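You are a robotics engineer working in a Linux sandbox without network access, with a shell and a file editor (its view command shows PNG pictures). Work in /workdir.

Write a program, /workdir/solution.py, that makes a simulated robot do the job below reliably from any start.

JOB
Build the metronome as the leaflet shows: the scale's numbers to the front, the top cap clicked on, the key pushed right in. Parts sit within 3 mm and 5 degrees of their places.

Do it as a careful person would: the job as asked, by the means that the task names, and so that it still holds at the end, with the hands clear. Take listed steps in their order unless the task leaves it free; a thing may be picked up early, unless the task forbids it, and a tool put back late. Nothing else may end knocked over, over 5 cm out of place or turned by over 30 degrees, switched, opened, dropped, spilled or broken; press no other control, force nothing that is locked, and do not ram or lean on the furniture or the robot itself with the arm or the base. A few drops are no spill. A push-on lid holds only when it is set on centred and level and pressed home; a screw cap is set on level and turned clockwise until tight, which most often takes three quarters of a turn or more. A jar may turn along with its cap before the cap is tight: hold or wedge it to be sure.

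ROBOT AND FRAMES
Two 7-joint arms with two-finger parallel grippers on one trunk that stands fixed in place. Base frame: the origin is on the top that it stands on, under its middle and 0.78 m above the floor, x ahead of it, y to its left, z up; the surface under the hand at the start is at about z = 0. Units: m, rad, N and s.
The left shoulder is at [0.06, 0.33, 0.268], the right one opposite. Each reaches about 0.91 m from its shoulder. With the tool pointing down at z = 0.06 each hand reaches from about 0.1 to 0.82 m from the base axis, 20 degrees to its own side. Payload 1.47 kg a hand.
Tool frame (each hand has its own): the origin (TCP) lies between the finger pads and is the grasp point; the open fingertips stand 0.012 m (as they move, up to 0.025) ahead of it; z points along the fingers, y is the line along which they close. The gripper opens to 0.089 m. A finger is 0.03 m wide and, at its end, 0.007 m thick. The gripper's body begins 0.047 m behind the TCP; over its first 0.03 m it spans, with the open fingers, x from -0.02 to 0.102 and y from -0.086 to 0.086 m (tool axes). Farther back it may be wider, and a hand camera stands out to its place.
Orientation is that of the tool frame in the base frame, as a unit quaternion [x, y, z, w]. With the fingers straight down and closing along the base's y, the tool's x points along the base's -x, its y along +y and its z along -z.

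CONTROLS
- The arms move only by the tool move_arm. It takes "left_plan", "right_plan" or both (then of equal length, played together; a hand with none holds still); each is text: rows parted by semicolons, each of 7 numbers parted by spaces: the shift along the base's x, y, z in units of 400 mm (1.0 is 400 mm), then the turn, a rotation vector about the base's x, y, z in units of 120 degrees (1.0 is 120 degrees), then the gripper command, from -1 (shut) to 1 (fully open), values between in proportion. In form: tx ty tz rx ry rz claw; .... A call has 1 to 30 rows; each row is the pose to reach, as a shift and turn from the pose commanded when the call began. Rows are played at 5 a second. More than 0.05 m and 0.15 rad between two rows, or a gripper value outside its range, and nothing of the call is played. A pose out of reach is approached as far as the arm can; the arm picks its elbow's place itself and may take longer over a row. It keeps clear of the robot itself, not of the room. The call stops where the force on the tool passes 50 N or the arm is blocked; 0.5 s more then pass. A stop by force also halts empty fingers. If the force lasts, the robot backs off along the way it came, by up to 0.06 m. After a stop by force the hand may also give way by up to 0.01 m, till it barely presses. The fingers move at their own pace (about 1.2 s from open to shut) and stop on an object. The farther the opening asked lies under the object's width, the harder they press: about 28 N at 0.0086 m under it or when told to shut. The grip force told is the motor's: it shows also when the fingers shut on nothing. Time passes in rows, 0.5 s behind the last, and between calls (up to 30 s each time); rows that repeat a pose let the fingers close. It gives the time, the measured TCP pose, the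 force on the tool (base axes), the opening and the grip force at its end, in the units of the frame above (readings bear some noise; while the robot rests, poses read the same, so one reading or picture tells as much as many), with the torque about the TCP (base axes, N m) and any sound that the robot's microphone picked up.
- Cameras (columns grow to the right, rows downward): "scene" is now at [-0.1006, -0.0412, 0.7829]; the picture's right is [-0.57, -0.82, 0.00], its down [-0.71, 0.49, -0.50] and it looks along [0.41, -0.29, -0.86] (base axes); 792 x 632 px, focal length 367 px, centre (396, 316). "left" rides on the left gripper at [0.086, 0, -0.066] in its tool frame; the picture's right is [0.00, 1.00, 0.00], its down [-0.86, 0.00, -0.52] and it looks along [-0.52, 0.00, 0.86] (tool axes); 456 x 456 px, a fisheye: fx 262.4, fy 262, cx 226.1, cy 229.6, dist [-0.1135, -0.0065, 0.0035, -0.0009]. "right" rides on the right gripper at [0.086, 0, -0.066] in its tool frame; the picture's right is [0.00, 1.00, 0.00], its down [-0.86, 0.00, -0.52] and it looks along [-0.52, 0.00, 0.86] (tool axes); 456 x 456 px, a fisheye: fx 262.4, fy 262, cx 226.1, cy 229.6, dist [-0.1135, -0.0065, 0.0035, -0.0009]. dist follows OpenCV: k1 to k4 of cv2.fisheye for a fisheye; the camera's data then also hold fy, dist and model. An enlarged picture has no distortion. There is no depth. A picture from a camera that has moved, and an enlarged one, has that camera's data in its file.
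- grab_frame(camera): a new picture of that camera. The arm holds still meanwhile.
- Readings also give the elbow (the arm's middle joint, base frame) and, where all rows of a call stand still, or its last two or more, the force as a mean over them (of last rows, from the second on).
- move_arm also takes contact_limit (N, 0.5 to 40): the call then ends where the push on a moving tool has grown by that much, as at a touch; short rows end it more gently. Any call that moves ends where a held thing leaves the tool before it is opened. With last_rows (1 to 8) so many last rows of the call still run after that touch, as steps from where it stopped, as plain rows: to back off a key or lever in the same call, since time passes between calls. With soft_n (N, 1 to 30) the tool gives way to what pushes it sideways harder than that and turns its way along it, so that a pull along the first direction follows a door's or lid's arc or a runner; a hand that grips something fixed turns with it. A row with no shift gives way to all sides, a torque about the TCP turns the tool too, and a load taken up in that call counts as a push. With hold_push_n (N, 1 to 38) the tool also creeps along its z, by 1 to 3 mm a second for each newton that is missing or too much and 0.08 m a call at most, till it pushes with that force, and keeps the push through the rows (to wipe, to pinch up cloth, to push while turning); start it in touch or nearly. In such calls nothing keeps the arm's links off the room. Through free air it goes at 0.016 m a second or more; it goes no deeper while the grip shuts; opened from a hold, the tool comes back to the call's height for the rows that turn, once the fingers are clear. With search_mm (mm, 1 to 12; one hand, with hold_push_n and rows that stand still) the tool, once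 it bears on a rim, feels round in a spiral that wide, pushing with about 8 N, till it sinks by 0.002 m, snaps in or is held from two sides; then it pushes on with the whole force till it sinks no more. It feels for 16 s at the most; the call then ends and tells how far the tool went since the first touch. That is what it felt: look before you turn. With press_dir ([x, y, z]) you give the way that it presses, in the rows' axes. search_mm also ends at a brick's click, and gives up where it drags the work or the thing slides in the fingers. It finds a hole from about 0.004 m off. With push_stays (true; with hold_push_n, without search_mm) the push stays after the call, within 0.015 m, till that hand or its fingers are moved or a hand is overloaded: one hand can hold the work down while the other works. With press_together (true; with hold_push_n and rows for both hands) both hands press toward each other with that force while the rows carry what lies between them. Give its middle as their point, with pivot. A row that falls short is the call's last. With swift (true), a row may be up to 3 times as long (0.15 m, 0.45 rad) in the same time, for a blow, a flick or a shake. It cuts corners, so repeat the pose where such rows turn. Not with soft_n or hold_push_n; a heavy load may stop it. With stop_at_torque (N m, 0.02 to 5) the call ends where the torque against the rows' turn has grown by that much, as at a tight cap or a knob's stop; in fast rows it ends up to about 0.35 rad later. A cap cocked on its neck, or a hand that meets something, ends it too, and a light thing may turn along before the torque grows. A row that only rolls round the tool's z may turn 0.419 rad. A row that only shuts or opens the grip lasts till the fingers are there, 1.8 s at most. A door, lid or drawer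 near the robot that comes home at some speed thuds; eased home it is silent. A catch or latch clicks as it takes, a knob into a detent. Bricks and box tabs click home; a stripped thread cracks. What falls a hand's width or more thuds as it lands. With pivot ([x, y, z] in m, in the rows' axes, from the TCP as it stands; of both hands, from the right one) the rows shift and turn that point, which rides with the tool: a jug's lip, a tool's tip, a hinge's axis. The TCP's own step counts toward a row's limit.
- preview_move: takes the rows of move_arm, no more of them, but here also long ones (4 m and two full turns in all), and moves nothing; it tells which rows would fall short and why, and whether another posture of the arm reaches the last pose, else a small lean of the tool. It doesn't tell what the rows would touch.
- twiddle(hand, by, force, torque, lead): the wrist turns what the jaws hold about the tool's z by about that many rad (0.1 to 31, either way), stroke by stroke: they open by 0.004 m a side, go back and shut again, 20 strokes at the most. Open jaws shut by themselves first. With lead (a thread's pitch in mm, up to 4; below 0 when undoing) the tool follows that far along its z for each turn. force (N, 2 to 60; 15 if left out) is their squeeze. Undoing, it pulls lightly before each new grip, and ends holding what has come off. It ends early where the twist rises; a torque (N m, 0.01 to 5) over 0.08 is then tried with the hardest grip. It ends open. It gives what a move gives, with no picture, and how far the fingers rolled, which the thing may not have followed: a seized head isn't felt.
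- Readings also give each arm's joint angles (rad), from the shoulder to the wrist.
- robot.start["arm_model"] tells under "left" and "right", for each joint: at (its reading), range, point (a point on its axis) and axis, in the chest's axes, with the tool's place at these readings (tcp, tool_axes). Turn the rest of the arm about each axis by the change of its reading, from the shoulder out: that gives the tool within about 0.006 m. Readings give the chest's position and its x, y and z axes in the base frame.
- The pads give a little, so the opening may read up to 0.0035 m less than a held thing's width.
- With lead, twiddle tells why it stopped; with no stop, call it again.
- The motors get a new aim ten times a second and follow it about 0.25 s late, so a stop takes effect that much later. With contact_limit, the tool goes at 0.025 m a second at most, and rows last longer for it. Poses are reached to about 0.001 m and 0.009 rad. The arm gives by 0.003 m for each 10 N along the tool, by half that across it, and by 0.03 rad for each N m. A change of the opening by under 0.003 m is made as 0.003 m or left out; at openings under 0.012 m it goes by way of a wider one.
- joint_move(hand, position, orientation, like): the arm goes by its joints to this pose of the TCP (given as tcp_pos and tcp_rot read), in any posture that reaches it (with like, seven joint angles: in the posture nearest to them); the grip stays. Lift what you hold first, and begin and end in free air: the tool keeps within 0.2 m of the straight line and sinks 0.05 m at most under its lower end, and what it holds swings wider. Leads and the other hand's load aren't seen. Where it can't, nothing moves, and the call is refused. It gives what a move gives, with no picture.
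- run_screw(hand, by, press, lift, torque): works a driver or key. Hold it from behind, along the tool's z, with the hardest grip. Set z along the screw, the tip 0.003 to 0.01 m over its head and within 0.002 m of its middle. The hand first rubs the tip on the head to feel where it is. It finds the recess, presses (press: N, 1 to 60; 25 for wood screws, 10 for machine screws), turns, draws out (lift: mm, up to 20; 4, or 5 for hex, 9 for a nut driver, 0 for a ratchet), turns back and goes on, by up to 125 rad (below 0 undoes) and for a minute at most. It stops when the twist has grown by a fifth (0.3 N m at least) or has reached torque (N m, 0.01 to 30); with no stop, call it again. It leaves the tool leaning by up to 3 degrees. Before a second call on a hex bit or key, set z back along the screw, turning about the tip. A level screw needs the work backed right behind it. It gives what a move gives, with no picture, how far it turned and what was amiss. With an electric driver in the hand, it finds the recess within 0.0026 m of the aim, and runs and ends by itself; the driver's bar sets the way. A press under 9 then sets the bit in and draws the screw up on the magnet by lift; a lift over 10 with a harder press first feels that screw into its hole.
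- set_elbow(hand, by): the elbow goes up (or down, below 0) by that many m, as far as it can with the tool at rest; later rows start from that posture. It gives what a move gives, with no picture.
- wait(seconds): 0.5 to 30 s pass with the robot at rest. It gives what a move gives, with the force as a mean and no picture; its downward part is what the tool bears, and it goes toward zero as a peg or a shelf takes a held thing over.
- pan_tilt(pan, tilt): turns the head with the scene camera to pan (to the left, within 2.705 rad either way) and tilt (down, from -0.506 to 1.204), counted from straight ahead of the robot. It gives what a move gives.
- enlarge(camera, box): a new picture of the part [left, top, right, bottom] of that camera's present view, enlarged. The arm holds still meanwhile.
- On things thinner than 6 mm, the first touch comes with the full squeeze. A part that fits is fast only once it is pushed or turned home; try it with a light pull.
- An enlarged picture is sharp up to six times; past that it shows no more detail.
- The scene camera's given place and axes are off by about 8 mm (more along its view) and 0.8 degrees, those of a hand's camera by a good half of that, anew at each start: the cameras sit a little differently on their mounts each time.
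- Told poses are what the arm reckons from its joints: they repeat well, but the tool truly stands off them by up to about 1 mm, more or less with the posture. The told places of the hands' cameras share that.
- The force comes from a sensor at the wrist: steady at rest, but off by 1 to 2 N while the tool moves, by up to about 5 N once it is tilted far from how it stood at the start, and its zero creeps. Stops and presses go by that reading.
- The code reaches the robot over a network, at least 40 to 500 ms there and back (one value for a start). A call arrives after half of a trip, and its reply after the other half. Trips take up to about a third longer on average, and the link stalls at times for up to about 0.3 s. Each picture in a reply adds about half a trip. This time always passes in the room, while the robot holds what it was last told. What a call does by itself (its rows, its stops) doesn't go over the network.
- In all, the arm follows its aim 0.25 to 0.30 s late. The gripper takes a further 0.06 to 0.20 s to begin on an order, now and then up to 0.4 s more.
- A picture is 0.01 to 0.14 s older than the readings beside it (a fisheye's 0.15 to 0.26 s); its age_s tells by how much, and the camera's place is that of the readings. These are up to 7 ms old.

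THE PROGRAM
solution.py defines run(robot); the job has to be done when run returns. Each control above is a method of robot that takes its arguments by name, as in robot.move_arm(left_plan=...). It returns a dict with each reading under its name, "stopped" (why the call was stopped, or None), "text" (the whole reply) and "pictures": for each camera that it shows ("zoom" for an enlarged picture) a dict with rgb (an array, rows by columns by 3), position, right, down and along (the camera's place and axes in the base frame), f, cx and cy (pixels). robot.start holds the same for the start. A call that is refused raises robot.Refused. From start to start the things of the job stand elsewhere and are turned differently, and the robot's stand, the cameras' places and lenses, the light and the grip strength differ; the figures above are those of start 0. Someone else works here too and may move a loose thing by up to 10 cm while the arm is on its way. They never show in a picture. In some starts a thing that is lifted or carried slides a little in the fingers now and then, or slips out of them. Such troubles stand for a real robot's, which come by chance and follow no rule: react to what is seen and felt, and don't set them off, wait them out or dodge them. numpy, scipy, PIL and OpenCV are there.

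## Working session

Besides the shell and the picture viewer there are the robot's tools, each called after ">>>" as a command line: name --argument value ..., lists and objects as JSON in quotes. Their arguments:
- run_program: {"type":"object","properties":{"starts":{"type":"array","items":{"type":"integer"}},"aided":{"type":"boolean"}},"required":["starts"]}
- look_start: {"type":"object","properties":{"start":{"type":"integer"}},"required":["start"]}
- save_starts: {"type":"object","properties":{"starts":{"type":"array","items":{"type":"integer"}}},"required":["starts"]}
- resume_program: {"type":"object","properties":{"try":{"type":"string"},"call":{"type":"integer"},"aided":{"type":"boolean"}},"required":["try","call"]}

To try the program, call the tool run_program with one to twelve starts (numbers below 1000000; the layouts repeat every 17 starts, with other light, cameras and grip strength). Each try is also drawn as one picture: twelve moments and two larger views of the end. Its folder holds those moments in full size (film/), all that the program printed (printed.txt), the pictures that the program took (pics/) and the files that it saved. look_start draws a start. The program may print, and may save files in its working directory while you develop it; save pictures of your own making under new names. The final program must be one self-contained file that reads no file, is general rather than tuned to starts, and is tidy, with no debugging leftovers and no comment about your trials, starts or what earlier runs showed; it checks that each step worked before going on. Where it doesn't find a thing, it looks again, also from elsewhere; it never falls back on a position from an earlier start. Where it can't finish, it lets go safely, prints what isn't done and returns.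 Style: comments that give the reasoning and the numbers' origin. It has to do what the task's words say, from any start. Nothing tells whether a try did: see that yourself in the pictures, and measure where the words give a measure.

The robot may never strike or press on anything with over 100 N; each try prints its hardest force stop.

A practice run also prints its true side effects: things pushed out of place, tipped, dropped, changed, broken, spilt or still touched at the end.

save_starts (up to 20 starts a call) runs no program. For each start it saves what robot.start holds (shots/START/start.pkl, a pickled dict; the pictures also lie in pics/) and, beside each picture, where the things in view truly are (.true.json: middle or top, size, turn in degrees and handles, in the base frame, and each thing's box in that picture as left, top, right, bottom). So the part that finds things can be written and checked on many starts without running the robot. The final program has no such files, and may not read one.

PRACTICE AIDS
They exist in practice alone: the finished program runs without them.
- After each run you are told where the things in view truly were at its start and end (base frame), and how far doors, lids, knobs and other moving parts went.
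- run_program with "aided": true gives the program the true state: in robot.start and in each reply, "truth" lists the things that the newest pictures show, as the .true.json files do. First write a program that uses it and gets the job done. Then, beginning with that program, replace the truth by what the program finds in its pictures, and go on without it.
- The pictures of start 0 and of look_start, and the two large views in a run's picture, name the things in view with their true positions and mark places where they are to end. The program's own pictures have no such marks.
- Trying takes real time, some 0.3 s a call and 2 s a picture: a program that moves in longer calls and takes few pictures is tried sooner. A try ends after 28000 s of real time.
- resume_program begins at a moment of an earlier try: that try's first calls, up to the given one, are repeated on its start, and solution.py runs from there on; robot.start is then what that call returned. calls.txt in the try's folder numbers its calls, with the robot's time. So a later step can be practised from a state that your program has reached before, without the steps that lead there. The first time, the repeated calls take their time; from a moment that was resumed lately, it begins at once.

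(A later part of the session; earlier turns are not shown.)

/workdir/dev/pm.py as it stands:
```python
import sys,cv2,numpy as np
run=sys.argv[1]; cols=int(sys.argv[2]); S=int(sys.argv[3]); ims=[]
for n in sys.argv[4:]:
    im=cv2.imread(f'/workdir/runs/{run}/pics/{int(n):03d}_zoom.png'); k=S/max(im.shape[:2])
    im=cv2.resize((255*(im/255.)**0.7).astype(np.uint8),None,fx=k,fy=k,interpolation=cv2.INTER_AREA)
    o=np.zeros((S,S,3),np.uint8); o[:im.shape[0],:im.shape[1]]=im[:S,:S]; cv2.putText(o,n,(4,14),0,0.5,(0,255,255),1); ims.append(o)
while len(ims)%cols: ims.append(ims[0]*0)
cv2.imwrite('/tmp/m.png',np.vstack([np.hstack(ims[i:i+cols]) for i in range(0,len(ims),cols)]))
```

View /workdir/runs/063_start3007/film.png

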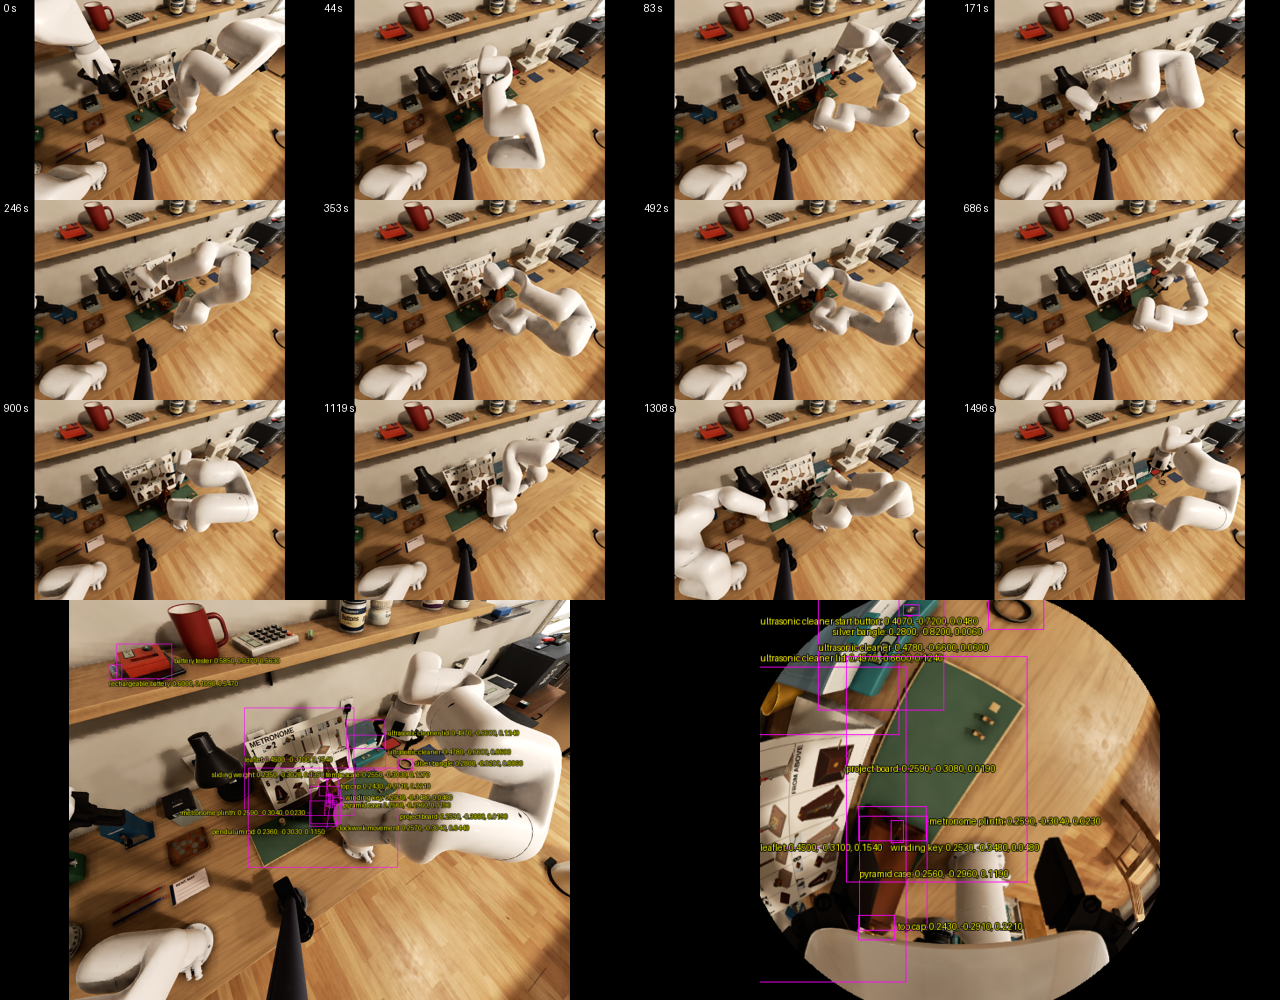

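```bash
cd /workdir && ls runs/063_start3007 runs/063_start3007/film; ls runs/063_start3007/pics | grep png | tr '\n' ' '; awk '{printf "%s:%s:%s ", $1,$2,substr($4,1,3)}' runs/063_start3007/calls.txt | cut -c3500-12000; cat src/g_bench.py
```

```text
runs/063_start3007:
calls.txt
film
film.png
pics
printed.txt
solution.py

runs/063_start3007/film:
00_0s.png
01_44s.png
02_83s.png
03_171s.png
04_246s.png
05_353s.png
06_492s.png
07_686s.png
08_900s.png
09_1119s.png
10_1308s.png
11_1496s.png
000_left.png 000_right.png 000_scene.png 009_zoom.png 013_zoom.png 016_zoom.png 018_zoom.png 021_zoom.png 023_zoom.png 026_zoom.png 031_zoom.png 035_zoom.png 036_zoom.png 037_zoom.png 043_zoom.png 046_zoom.png 050_zoom.png 053_zoom.png 056_zoom.png 060_zoom.png 068_zoom.png 073_zoom.png 077_zoom.png 082_zoom.png 086_zoom.png 089_zoom.png 094_zoom.png 095_zoom.png 108_zoom.png 113_zoom.png 115_zoom.png 119_zoom.png 122_zoom.png 123_zoom.png 125_zoom.png 126_zoom.png 127_zoom.png 146_zoom.png 151_zoom.png 152_zoom.png 156_zoom.png 159_zoom.png 162_zoom.png 163_zoom.png 166_zoom.png 167_zoom.png 168_zoom.png 176_zoom.png 177_zoom.png 187_zoom.png 192_zoom.png 193_zoom.png 196_zoom.png 199_zoom.png 202_zoom.png 203_zoom.png 206_zoom.png 207_zoom.png 208_zoom.png 218_zoom.png 219_zoom.png 230_zoom.png 234_zoom.png 235_zoom.png 246_zoom.png 247_zoom.png 258_zoom.png 262_zoom.png 263_zoom.png 267_zoom.png 270_zoom.png 273_zoom.png 277_zoom.png 278_zoom.png 299_zoom.png 303_zoom.png 307_zoom.png 310_zoom.png 313_zoom.png 316_zoom.png 320_zoom.png 321_zoom.png 340_zoom.png 344_zoom.png 347_zoom.png 351_zoom.png 354_zoom.png 369_zoom.png 374_zoom.png 378_zoom.png 380_zoom.png 384_zoom.png 386_zoom.png 388_zoom.png 392_zoom.png 395_zoom.png 398_zoom.png 401_zoom.png 406_zoom.png 409_zoom.png 413_zoom.png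 416_zoom.png 421_zoom.png 424_zoom.png 426_zoom.png 431_zoom.png 434_zoom.png 438_zoom.png 442_zoom.png 446_zoom.png 449_zoom.png 453_zoom.png 456_zoom.png 460_zoom.png 464_zoom.png 467_zoom.png 470_zoom.png 474_zoom.png 480_zoom.png 483_zoom.png 488_zoom.png 491_zoom.png 502_zoom.png 509_zoom.png 510_zoom.png 576_zoom.png 578_zoom.png 633_zoom.png 635_zoom.png 692_zoom.png 694_zoom.png 699_zoom.png 700_zoom.png  262:600.8:enl 263:606.4:mov 264:610.3:mov 265:611.3:mov 266:611.6:enl 267:618.5:mov 268:618.8:enl 269:620.5:mov 270:622.8:mov 271:623.1:enl 272:625.3:mov 273:626.9:mov 274:627.2:enl 275:630.3:mov 276:634.1:mov 277:635.6:mov 278:635.9:enl 279:636.3:enl 280:638.7:mov 281:640.1:mov 282:645.2:mov 283:646.4:mov 284:647.6:mov 285:648.9:mov 286:650.1:mov 287:651.3:mov 288:652.5:mov 289:653.8:mov 290:655.4:mov 291:657.0:mov 292:658.4:mov 293:659.6:mov 294:661.5:mov 295:663.1:mov 296:666.7:mov 297:667.0:enl 298:671.6:mov 299:675.5:mov 300:676.7:mov 301:677.0:enl 302:682.9:mov 303:685.3:mov 304:685.6:enl 305:687.4:mov 306:690.0:mov 307:690.3:enl 308:692.7:mov 309:695.9:mov 310:696.2:enl 311:699.5:mov 312:703.6:mov 313:705.8:mov 314:711.5:mov 315:713.8:mov 316:715.6:mov 317:717.7:mov 318:718.9:mov 319:720.9:mov 320:724.7:mov 321:727.4:mov 322:731.7:mov 323:735.1:mov 324:735.5:enl 325:739.4:mov 326:741.2:mov 327:743.1:mov 328:744.1:mov 329:744.4:enl 330:747.1:mov 331:750.9:mov 332:753.2:mov 333:753.5:enl 334:757.4:mov 335:757.7:enl 336:762.3:mov 337:763.9:mov 338:764.2:enl 339:768.8:mov 340:769.1:enl 341:773.9:mov 342:774.2:enl 343:808.3:mov 344:810.0:mov 345:810.2:enl 346:812.7:mov 347:814.1:mov 348:814.4:enl 349:818.8:mov 350:819.9:mov 351:820.2:enl 352:824.6:mov 353:826.1:mov 354:826.4:enl 355:841.1:mov 356:843.0:mov 357:844.8:mov 358:846.2:mov 359:846.5:enl 360:848.9:mov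 361:850.3:mov 362:850.6:enl 363:853.2:mov 364:856.2:mov 365:856.5:enl 366:861.0:mov 367:862.4:mov 368:862.7:enl 369:878.3:mov 370:880.1:mov 371:881.9:mov 372:885.0:mov 373:885.3:enl 374:887.6:mov 375:888.6:mov 376:888.9:enl 377:892.5:mov 378:892.8:enl 379:900.0:mov 380:903.8:mov 381:905.1:mov 382:905.4:enl 383:928.2:mov 384:931.5:mov 385:931.8:enl 386:936.4:mov 387:940.3:mov 388:941.5:mov 389:941.8:enl 390:946.4:mov 391:950.2:mov 392:950.5:enl 393:955.2:mov 394:959.1:mov 395:960.3:mov 396:960.6:enl 397:973.1:mov 398:976.1:mov 399:976.4:enl 400:981.1:mov 401:985.0:mov 402:986.2:mov 403:986.5:enl 404:991.1:mov 405:994.5:mov 406:994.8:enl 407:999.5:mov 408:1003.0:mov 409:1003.3:enl 410:1018.6:mov 411:1022.4:mov 412:1024.6:mov 413:1024.9:enl 414:1027.5:mov 415:1028.5:mov 416:1028.8:enl 417:1031.2:mov 418:1032.7:mov 419:1033.0:enl 420:1039.4:mov 421:1043.3:mov 422:1044.7:mov 423:1045.0:enl 424:1061.0:mov 425:1064.8:mov 426:1066.7:mov 427:1068.1:mov 428:1068.4:enl 429:1070.8:mov 430:1071.9:mov 431:1072.2:enl 432:1074.6:mov 433:1076.5:mov 434:1078.3:mov 435:1079.3:mov 436:1079.6:enl 437:1084.0:mov 438:1085.1:mov 439:1085.4:enl 440:1114.7:mov 441:1118.7:mov 442:1120.1:mov 443:1121.9:mov 444:1123.5:mov 445:1127.1:mov 446:1128.1:mov 447:1130.0:mov 448:1132.4:mov 449:1132.7:enl 450:1136.0:mov 451:1140.1:mov 452:1142.3:mov 453:1148.0:mov 454:1150.2:mov 455:1151.4:mov 456:1151.7:enl 457:1152.1:enl 458:1154.3:mov 459:1157.3:mov 460:1161.4:mov 461:1162.8:mov 462:1164.6:mov 463:1167.0:mov 464:1168.2:mov 465:1169.4:mov 466:1170.5:mov 467:1171.7:mov 468:1172.9:mov 469:1173.9:mov 470:1175.2:mov 471:1176.4:mov 472:1177.4:mov 473:1178.7:mov 474:1179.9:mov 475:1181.2:mov 476:1182.2:mov 477:1183.4:mov 478:1184.5:mov 479:1185.7:mov 480:1187.1:mov 481:1188.4:mov 482:1189.6:mov 483:1190.8:mov 484:1192.1:mov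 485:1193.3:mov 486:1194.5:mov 487:1195.7:mov 488:1197.0:mov 489:1198.0:mov 490:1199.2:mov 491:1200.2:mov 492:1201.5:mov 493:1202.7:mov 494:1204.0:mov 495:1205.2:mov 496:1206.2:mov 497:1207.9:mov 498:1208.9:mov 499:1210.3:mov 500:1211.3:mov 501:1213.0:mov 502:1214.0:mov 503:1215.7:mov 504:1216.7:mov 505:1218.3:mov 506:1219.3:mov 507:1220.7:mov 508:1221.8:mov 509:1223.6:mov 510:1228.1:mov 511:1229.3:mov 512:1231.3:mov 513:1235.2:mov 514:1237.8:mov 515:1242.3:mov 516:1243.8:set 517:1245.6:mov 518:1247.4:mov 519:1249.2:mov 520:1250.5:mov 521:1250.8:enl 522:1253.7:mov 523:1254.0:enl 524:1257.5:mov 525:1259.3:mov 526:1261.1:mov 527:1262.9:mov 528:1264.8:mov 529:1267.8:mov 530:1269.6:mov 531:1276.4:mov 532:1279.7:mov 533:1281.7:mov 534:1284.5:mov 535:1288.6:mov 536:1290.8:mov 537:1296.4:mov 538:1297.6:mov 539:1298.9:mov 540:1299.9:mov 541:1301.1:mov 542:1302.2:mov 543:1303.4:mov 544:1304.4:mov 545:1305.7:mov 546:1306.9:mov 547:1307.9:mov 548:1309.1:mov 549:1310.2:mov 550:1311.4:mov 551:1312.6:mov 552:1313.6:mov 553:1314.9:mov 554:1315.9:mov 555:1317.5:mov 556:1318.5:mov 557:1320.0:mov 558:1321.0:mov 559:1322.7:mov 560:1323.7:mov 561:1325.1:mov 562:1326.1:mov 563:1327.3:mov 564:1328.4:mov 565:1329.6:mov 566:1330.7:mov 567:1334.7:mov 568:1336.5:mov 569:1338.4:mov 570:1339.6:mov 571:1341.7:mov 572:1345.5:mov 573:1348.1:mov 574:1352.5:mov 575:1356.3:mov 576:1357.5:mov 577:1357.8:enl 578:1360.7:mov 579:1361.0:enl 580:1366.0:mov 581:1367.8:mov 582:1371.7:mov 583:1375.5:mov 584:1377.8:mov 585:1379.8:mov 586:1382.4:mov 587:1384.5:mov 588:1387.3:mov 589:1391.3:mov 590:1393.5:mov 591:1399.5:mov 592:1400.7:mov 593:1402.0:mov 594:1403.0:mov 595:1404.2:mov 596:1405.2:mov 597:1406.5:mov 598:1407.5:mov 599:1408.7:mov 600:1409.8:mov 601:1411.0:mov 602:1412.0:mov 603:1413.2:mov 604:1414.5:mov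 605:1415.5:mov 606:1416.7:mov 607:1417.7:mov 608:1419.0:mov 609:1420.2:mov 610:1421.8:mov 611:1423.4:mov 612:1424.4:mov 613:1425.9:mov 614:1426.9:mov 615:1428.3:mov 616:1429.4:mov 617:1430.8:mov 618:1431.8:mov 619:1433.0:mov 620:1434.0:mov 621:1435.1:mov 622:1436.1:mov 623:1437.1:mov 624:1441.2:mov 625:1443.0:mov 626:1447.6:mov 627:1448.8:mov 628:1450.9:mov 629:1454.7:mov 630:1457.3:mov 631:1461.9:mov 632:1465.7:mov 633:1467.2:mov 634:1467.5:enl 635:1470.5:mov 636:1470.8:enl 637:1474.9:mov 638:1478.7:mov 639:1482.5:mov 640:1485.0:mov 641:1485.2:enl 642:1485.7:enl 643:1490.7:mov 644:1494.5:mov 645:1495.5:mov 


# --------------------------------------------------------------------- bench

CLEAR = 10 * MM         # kept from all things on the way: rows cut corners by a few mm
TIGHT = 2 * MM          # the least room that the hand is lowered into: twice its error
MOST_LEAN = 66 * DEG    # of the hand: any further, and its cable socket would touch the mat


class Bench:
    """What stands where: for keeping the hand clear and telling what hides what."""

    def __init__(self, robot):
        self.shoulder = np.add(robot.start["chest position"],
                               robot.start["arm_model"]["right"]["point"][0])
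        # The arm keeps its hand 80 mm from the axes of the arms' columns and of the head's post.
        self.trunk, (x, y, z) = Shape().barrel((0, 0, 0), (0, 0, 800), 80), self.shoulder / MM
        for side in (y, -y):
            self.trunk.barrel((x, side, 0), (x, side, z + 50), 80)
        self.kit = make_kit()
        self.fittings, self.surroundings = fittings_shape(), surroundings_shape()
        self.board = None

    def __getitem__(self, name):
        return next(part for part in self.kit if part.name == name)

    def loose(self):
        return [part for part in self.kit if not part.fitted]

    def put(self, part, pose):
        """Gives the part a new pose. What is fitted on it goes along."""
        for other in self.kit:
            if other.base is part and other.fitted and part.pose is not None:
                self.put(other, pose @ inv(part.pose) @ other.pose)
        part.pose = pose

    def in_holder(self, part, pose):
        """Whether the part is in its holder at this pose, either way up."""
        return (part.holder is not None and np.sin(tilt_of(pose)) < 10 * DEG
                and norm(apply(self.board @ part.holder - pose, part.middle)) < 8 * MM)

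    def things(self, *without):
        return [(self.fittings, self.board)] + [(part.shape, part.pose) for part in self.kit
                                                if part.pose is not None and part not in without]

    def gap(self, points, enough, *without):
        """How far the points are from the nearest thing, up to enough."""
        for shape, pose in [(self.surroundings, self.board), (self.trunk, np.eye(4)), *self.things(*without)]:
            enough = shape.gap(apply(inv(pose), points), enough)
        return enough

    def rest_yaw(self, tool):
        """The yaw at which the wrist is unwound there: the camera faces away from the shoulder."""
        outward = place_of(tool) - self.shoulder
        return 0.8 * np.arctan2(outward[1], outward[0])

    def winding(self, tool):
        """How far the wrist is wound. Wound far to the right, the elbow swings toward the head."""
        return wrap(yaw_of(tool) - self.rest_yaw(tool), middle=20 * DEG)

    def spare_reach(self, tool):
        """By how much the arm could fold further at this pose.

        The wrist joint lies 0.247 m behind the TCP and 0.076 m aside, toward the
        shoulder. The elbow's stop keeps it 0.134 m from there.
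        """
        shoulder = apply(inv(tool), self.shoulder)
        return np.hypot(norm(shoulder[:2]) - 0.076, shoulder[2] + 0.247) - 0.134

    def height(self, points):
        """How far the lowest of the points is over the board or, beside it, the table."""
        over_board = (np.abs(apply(inv(self.board), points)[:, :2]) < np.add(BOARD_HALF, TIGHT)).all(axis=1)
        return (points[:, 2] - BOARD_TOP * over_board).min()

    def floor(self, point):
        """The height of the table, the mat or the plinth under the point."""
        on_plinth = np.abs(apply(inv(self["plinth"].pose), point)[:2]).max() < PLINTH_HALF
        return point[2] - self.height(point[None]) + PLINTH_TOP * on_plinth

    def gaps(self, part, pose):
        """How far the part would be from the mat, from the holders, from the plinth and from each other part."""
        points = apply(pose, part.shape.points())
        return [self.height(points)] + [shape.gap(apply(inv(there), points), CLEAR)
                                        for shape, there in self.things(part)]

    def bears(self, part, pose):
        """Whether the part could rest at this pose: it touches something, and is not sunk in what is solid."""
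        gaps = self.gaps(part, pose)
        return self.in_holder(part, pose) or min(gaps) < 4 * MM and min(gaps[:3]) > -3 * MM

    def landing(self, part, pose):
        """Where the part would come down, were it let go at this pose."""
        while min(self.gaps(part, pose)) > MM:
            pose = shift(z=-2 * MM) @ pose
        return pose

    def room_for(self, part, grip, pose):
        """The open hand's clearance at the part, were it there, and on its way up."""
        tool = pose @ grip.pose
        if np.pi - tilt_of(tool) > MOST_LEAN or min(
                self.spare_reach(shift(z=rise) @ tool) for rise in (0, 0.05, 0.1)) < 8 * MM:
            return 0.0
        skin = apply(tool, hand_skin(grip.opening)) + (0, 0, 4.5 * MM * grip.low)
        # The mat's height is known better than the things' places, so room over it counts double.
        gap = min(2 * self.height(skin) - TIGHT, CLEAR)
        # A leaning hand must not end up under the lamp.
        for rise in (0, 0.015, 0.03, 0.05) + (0.12, 0.2) * grip.makeshift:
            if gap > TIGHT:
                gap = self.gap(skin + (0, 0, rise), gap, part)
        return gap

    def takes(self, part, pose, grips):
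        """Yields the ways to take the part at pose: their worth, the grip and the twin pose."""
        for grip in grips:
            for twin in part.twins:
                room = self.room_for(part, grip, pose @ twin)
                if room > TIGHT:
                    # Room counts most, then a sure grip, then an unwound wrist.
                    ends = [pose @ twin] + [part.goal(roll=-grip.roll)] * (not grip.makeshift)
                    wound = sum(self.winding(end @ grip.pose) ** 2 for end in ends)
                    # On a fallen part both fingers should reach down alike, with the wrist well up.
                    _, uneven, down = np.abs((pose @ twin @ grip.pose)[2, :3])
                    awkward = (10 * uneven + 2 * max(0.7 - down, 0)) * grip.makeshift
                    yield min(room, 6 * MM) / MM - grip.rank - wound / 6 - awkward, grip, pose @ twin

    def free_places(self, part, rests):
        """Poses on the mat where the part could lie well apart, the nearest first."""
        places = [self.board @ shift(x, y) for x in (-0.04, -0.01, 0.02) for y in np.arange(-0.3, 0.31, 0.04)]
        for place in sorted(places, key=lambda place: norm(place_of(place) - apply(part.pose, part.middle))):
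            for pose in [place @ spin @ rest for rest in rests for spin in spins(12)]:
                on_board = np.abs(apply(inv(self.board) @ pose, part.shape.corners)[:, :2]) < BOARD_HALF
                if on_board.all() and self.gap(apply(pose, part.shape.points()), 2 * CLEAR, part) > 1.5 * CLEAR:
                    yield pose

    def tipped(self, part, grip, place):
        """The pose in which the part is let go at the place.

        Where the hand would lean by over 45 degrees, a squat part is set on its edge
        and drops the rest of the way: they all right themselves from 50 degrees.
        """
        fingers = (place @ grip.pose)[:3, 2]
        excess = np.arccos(np.clip(-fingers[2], -1, 1)) - 45 * DEG
        if part.holder is not None or tilt_of(place) > DEG or excess < DEG:
            return place
        spin = turn(*unit(np.cross(fingers, (0, 0, -1))) * min(excess, 50 * DEG)) @ moved_to(place, (0, 0, 0))
        return shift(*apply(place, part.middle * (1, 1, 0))) @ part.resting(spin)

    def plan(self, part):
        """The part's next move: the grip, its twin pose, and the place to take it to (None: its seat).

        The search goes backward from the seat: first to places where it stands
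        upright, then to places where it lies, and can be taken for those. It
        returns None if the fingers can't get round the part.
        """
        seated = part.at_seat()
        leads = {grip: None for grip in part.grips if not grip.makeshift and self.room_for(
            part, grip, part.goal(roll=part.next_roll() if seated else -grip.roll)) > TIGHT}
        takes = [take[1:] for take in sorted(self.takes(part, part.pose, leads if seated else part.grips),
                                             key=lambda take: -take[0])]
        for grip, pose in takes:
            if grip in leads and (not seated or norm(turn_of(inv(part.goal()) @ pose)) < 12 * DEG):
                return grip, pose, None
        upright = ([self.board @ part.holder @ spin for spin in spins(max(len(part.twins), 2))]
                   if part.holder_shape else self.free_places(part, part.rests[:1]))
        rests = [rest @ spin for rest in part.rests for spin in spins(2 if part.name == "scale" else 1)]
        lying = [self.free_places(part, rests) for _ in range(2)]
        for places in [upright, *lying] if takes and not seated else ():
            onward = list(leads)
            for place in places:
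                if any(worth + grip.rank * (grip.makeshift or grip.low) > 4
                       for worth, grip, _ in self.takes(part, place, onward)):
                    for grip in set(part.grips) - set(leads):
                        if self.room_for(part, grip, self.tipped(part, grip, place)) > 2 * TIGHT:
                            leads[grip] = self.tipped(part, grip, place)
                if any(grip in leads for grip, _ in takes[:3]) and not part.holder_shape:
                    break
            for grip, pose in takes:
                if grip in leads:
                    return grip, pose, leads[grip]
        return None

    def plan_rake(self, part):
        """How the shut fingertips can push a low part to where it has more room: their pose, and the shift."""
        skin, floor = hand_skin(0), max(part.corners()[:, 2].min(), BOARD_TOP) + MM
        half = part.length * max(0.5 - 0.01 / part.size, 0)
        pushes = [(spot, spin[:3, 0] * far) for spin in spins(8) for far in (0.03, 0.06)
                  for spot in apply(part.pose, part.middle + np.linspace(-half, half, 5))
                  if abs(apply(inv(self.board), spot + spin[:3, 0] * far)[0]) < 0.06
                  and part.corners()[:, 2].max() < 0.07 and not part.at_seat()]
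        pushes.sort(key=lambda push: -self.gap(sum(push) + ((0, 0, 0), (0, 0, 0.06)), 0.06, part))

        def free(tool, *without):
            return all(self.spare_reach(pose) > 8 * MM and self.gap(apply(pose, skin), CLEAR, *without) > TIGHT
                       for pose in (shift(z=rise) @ tool for rise in (1.2 * MM, 0.02, 0.04, 0.15)))

        for spot, way in pushes[:40]:
            for lean in (0, -25, 25):
                for back in np.outer((0.013, 0.02, 0.03, 0.045), unit(way)):
                    tips = np.r_[(spot - back)[:2], floor] / MM
                    for grip in grips_at(tips, 0, (0, 90, -90, 45, -45, 135, 180), (lean,), (15 * np.sign(lean),)):
                        if free(grip.pose) and all(free(shift(*step) @ grip.pose, part)
                                                   for step in np.linspace(back + way, 0, 8)):
                            return grip.pose, back + way
        part.tries += 3         # a new look seldom changes that
        raise Trouble("the hand can't get at the %s" % part.name)


class Hand:
    """The working hand: goes round things, and keeps track of what it holds."""

    def __init__(self, robot, bench):
        self.arm, self.bench = Arm(robot, "right"), bench
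        self.part = None        # the part in the fingers
        self.grip = None        # the grip on it
        self.width = None       # the opening on it
        self.source = None      # where it was taken
        self.taken = None       # its pose in the tool's frame as it was taken
        self.hold = None        # and as it was last seen
        self.caution = {}       # once it has met something on its way, it goes under a force limit

    def route(self, goal, room=CLEAR):
        """Rows that lead round or over things to goal with that much room, no higher than they must."""
        bench, start = self.bench, self.arm.aim
        swing = bench.rest_yaw(goal) + bench.winding(goal) - self.arm.wound_yaw()
        if self.part:
            skin = np.vstack([hand_skin(self.width), apply(self.hold, self.part.shape.points())])
        else:
            skin = np.vstack([hand_skin(self.arm.opening), hand_skin(self.arm.asked)])

        def gap(pose):
            points = apply(pose, skin)
            return bench.gap(points, min(CLEAR, bench.height(points)), self.part)

        ends, known = [(end[:2, 3], gap(end)) for end in (start, goal)], {}

        def clear(pose):
            """Close to an end of the way, it may be as tight as it is there."""
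            least = min(there + norm(pose[:2, 3] - place) / 4 for place, there in ends)
            return bench.spare_reach(pose) > 2 * MM and gap(pose) > min(least, room) - 1.5 * MM

        def passable(first, last, by):
            key = (first.tobytes(), last.tobytes())
            if key not in known:
                poses = rows_between(first, last, 0.012, by)
                known[key] = all(map(clear, poses[::-5] + poses))
            return known[key]

        plumb = [hand_pose((0, 0, 0), yaw_of(end)) for end in (start, goal)]

        def legs(stop, out, back):
            first, last = at_height(start, out), at_height(goal, back)
            if stop is None:
                return [(start, first, 0), (first, last, swing), (last, goal, 0)]
            top = max(out, back)
            corners = [start, first] + [moved_to(end, (*stop, height)) for end, height in (
                (start, out), (start, top), (plumb[0], top), (plumb[1], top), (goal, top), (goal, back))]
            corners += [last, goal]
            return list(zip(corners, corners[1:], (0, 0, 0, 0, swing, 0, 0, 0, 0)))

        def cost(way):
            """Height counts double: a part that slips should not fall far."""
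            return len(way) * 0.007 + sum(norm((a - b)[:3, 3] * (1, 1, 2)) for a, b, _ in way)

        # The wrist turns on the way or, where there is no room for that, at a stop.
        stops = [None, start[:2, 3], goal[:2, 3]] + [
            apply(bench.board, (x, y, 0))[:2] for x, end in ((-0.03, 0.3), (0.03, 0.15))
            for y in np.arange(-end, end + 0.01, 0.1)]
        heights = [end[2, 3] + rise for end in (start, goal)
                   for rise in (0, 0.015, 0.03, 0.06, 0.1, 0.15, 0.22, 0.3)]
        for way in sorted((legs(stop, out, back) for stop in stops
                           for out in heights for back in heights), key=cost):
            if all(passable(*leg) for leg in way[-1:] + way):
                return [pose for first, last, by in way if by or not np.allclose(first, last)
                        for pose in rows_between(first, last, 2.5 * room, by) + [last]]
        if room == CLEAR:       # shorter rows cut corners less, and so get by with less room
            return self.route(goal, CLEAR / 2)
        raise Trouble("there is no clear way for the hand")

    def play(self, poses, **options):
        """Plays rows; returns whether they all ran. Raises if the part is lost."""
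        stopped = self.arm.play(poses, **options)
        note("stop", stopped) if stopped else None
        if self.part:
            self.part.pose = self.arm.pose @ self.hold
            if "left the tool" in (stopped or "") or self.arm.opening < self.width / 2:
                part, self.part = self.part, None
                part.last_held, part.pose = part.pose, None
                raise Trouble("the %s slipped out of the fingers" % part.name)
        return not stopped

    def travel(self, goal):
        self.arm.trim()
        rows = self.route(goal) + [goal]
        while rows:
            # The elbow may drift toward the head's post, 0.28 m to the left, or, quickly from
            # right over the shoulder, toward the lamp, ahead and to the left.
            ahead, left, _ = self.arm.elbow - self.bench.shoulder
            if left > (0.04 if ahead > 0.04 else 0.21):
                self.arm.raise_elbow()
            count = 5 if left > (-0.1 if ahead > -0.03 else 0.12) else 15
            if not self.play(rows[:count], **self.caution):
                if self.arm.reply["stopped"]:
                    self.caution = {"contact_limit": 10}
                raise Trouble("the arm was stopped on its way")
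            rows = rows[count:]
        note("aim", inv(self.arm.aim) @ self.arm.pose) if norm(place_of(self.arm.aim) - place_of(self.arm.pose)) > 1.5 * MM else None

    def slide(self, goal, step=0.012, rest=0, **options):
        """Goes straight to goal; returns whether it got there."""
        return self.play(rows_between(self.arm.aim, goal, step) + [goal] * rest, **options)

    def slide_by(self, way, step=0.012, rest=0, **options):
        return self.slide(shift(*way) @ self.arm.aim, step, rest, **options)

    def close_on(self, part, grip):
        self.arm.grip(0.0)
        part.dead_ends = []
        # The pads give by up to 3.5 mm.
        if not max(grip.width - 4 * MM, grip.width / 3) < self.arm.opening < grip.width + 3 * MM:
            part.doubts += 2
            raise Trouble("the fingers shut to %.1f mm on the %s" % (self.arm.opening / MM, part.name))
        self.part, self.grip, self.width, self.source = part, grip, self.arm.opening, part.pose
        self.taken = self.hold = inv(self.arm.pose) @ part.pose

    def open(self, opening):
        self.part = None
        self.arm.grip(opening)

    def draw_off(self):
        """Opens the empty fingers a little and rises to where they can open fully."""
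        self.open(max(self.arm.opening + 0.006, 0.02))
        skin = apply(self.arm.aim, hand_skin(FULL_OPENING))
        rise = max(np.arange(0.03, 0.13, 0.015), key=lambda rise: self.bench.gap(skin + (0, 0, rise), CLEAR))
        self.slide_by((0, 0, rise), 0.005, contact_limit=8)


class Helper:
    """The left hand: it watches from the side, and keeps the loose plinth from sliding away from the key."""

    # Rolled by 35 degrees, its camera sees the plinth, the hand clears the case,
    # and the shut fingers meet the plinth's side with an edge.
    ROLLED = turn(x=-35 * DEG) @ hand_pose((0, 0, 0), np.pi)

    def __init__(self, robot):
        self.arm, self.trail, self.touching = Arm(robot, "left"), [], False
        self.way = self.free = None

    def park(self):
        """Out of the right arm's way, passing in front of the lamp.

        The hand may start close by the lamp's shade, 0.39 m ahead, or even partly
        under it. So it first feels its way out on the level. If it is behind the
        shade, the arm passes on the shade's left, and that is where it goes first.
        """
        x, y, z = place_of(self.arm.aim)
        y += 0.16 * (x > 0.42)
        for place in ((x, y, z), (0.24, y, z)):
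            if self.arm.move(moved_to(self.arm.aim, place), 0.005, contact_limit=4):
                raise Trouble("the left hand met something on its way")
        self.arm.set_opening(0)
        for place in ((0.24, y, 0.46), (0.26, 0.26, 0.48)):
            if self.arm.move(moved_to(self.arm.aim, place)):
                raise Trouble("the left arm was stopped on its way")

    def watch(self, board):
        self.arm.move(board @ shift(0, 0.52, 0.44) @ self.ROLLED, rest=4)
        note("watch", self.arm.joints, np.array(self.arm.reply["left_elbow"]) / MM)

    def set_against(self, plinth):
        near = plinth @ shift(0, 0.078, 0.008) @ self.ROLLED @ shift(z=-finger_reach(0))
        for pose in (moved_to(self.arm.aim, (0.23, 0.1, 0.3)), shift(-0.05, 0.03, 0.1) @ near, near):
            self.trail.append(self.arm.aim)
            if self.arm.move(pose, 0.025, rest=2):
                raise Trouble("the left arm was stopped on its way")
        self.trail.append(near)
        self.way, self.free = -plinth[:3, 1], self.arm.force
        if not self.arm.move(shift(*0.02 * self.way) @ near, 0.7 * MM, contact_limit=2.5):
            raise Trouble("the left hand found no plinth")
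        self.touching = True

    def push_back(self, push, reply):
        """Takes up two thirds of the key's push; the plinth's friction on the mat holds the rest."""
        if self.touching:
            self.arm.read(reply)
            missing = 0.67 * push - (self.free - self.arm.force) @ self.way
            if abs(missing) > 1.5:
                self.arm.move(shift(*0.3 * MM * missing * self.way) @ self.arm.aim)
            note("back", push, missing, (self.free - self.arm.force) @ self.way, self.arm.pose[1, 3] / MM)

    def withdraw(self):
        self.touching = False
        while self.trail:
            self.arm.move(self.trail.pop(), 0.025, rest=1)
```

```bash
cd /workdir && python dev/pm.py 063_start3007 4 450 354 369 502 509 510 576 578 633 635 692 694 700
```

```text
(no output)
```

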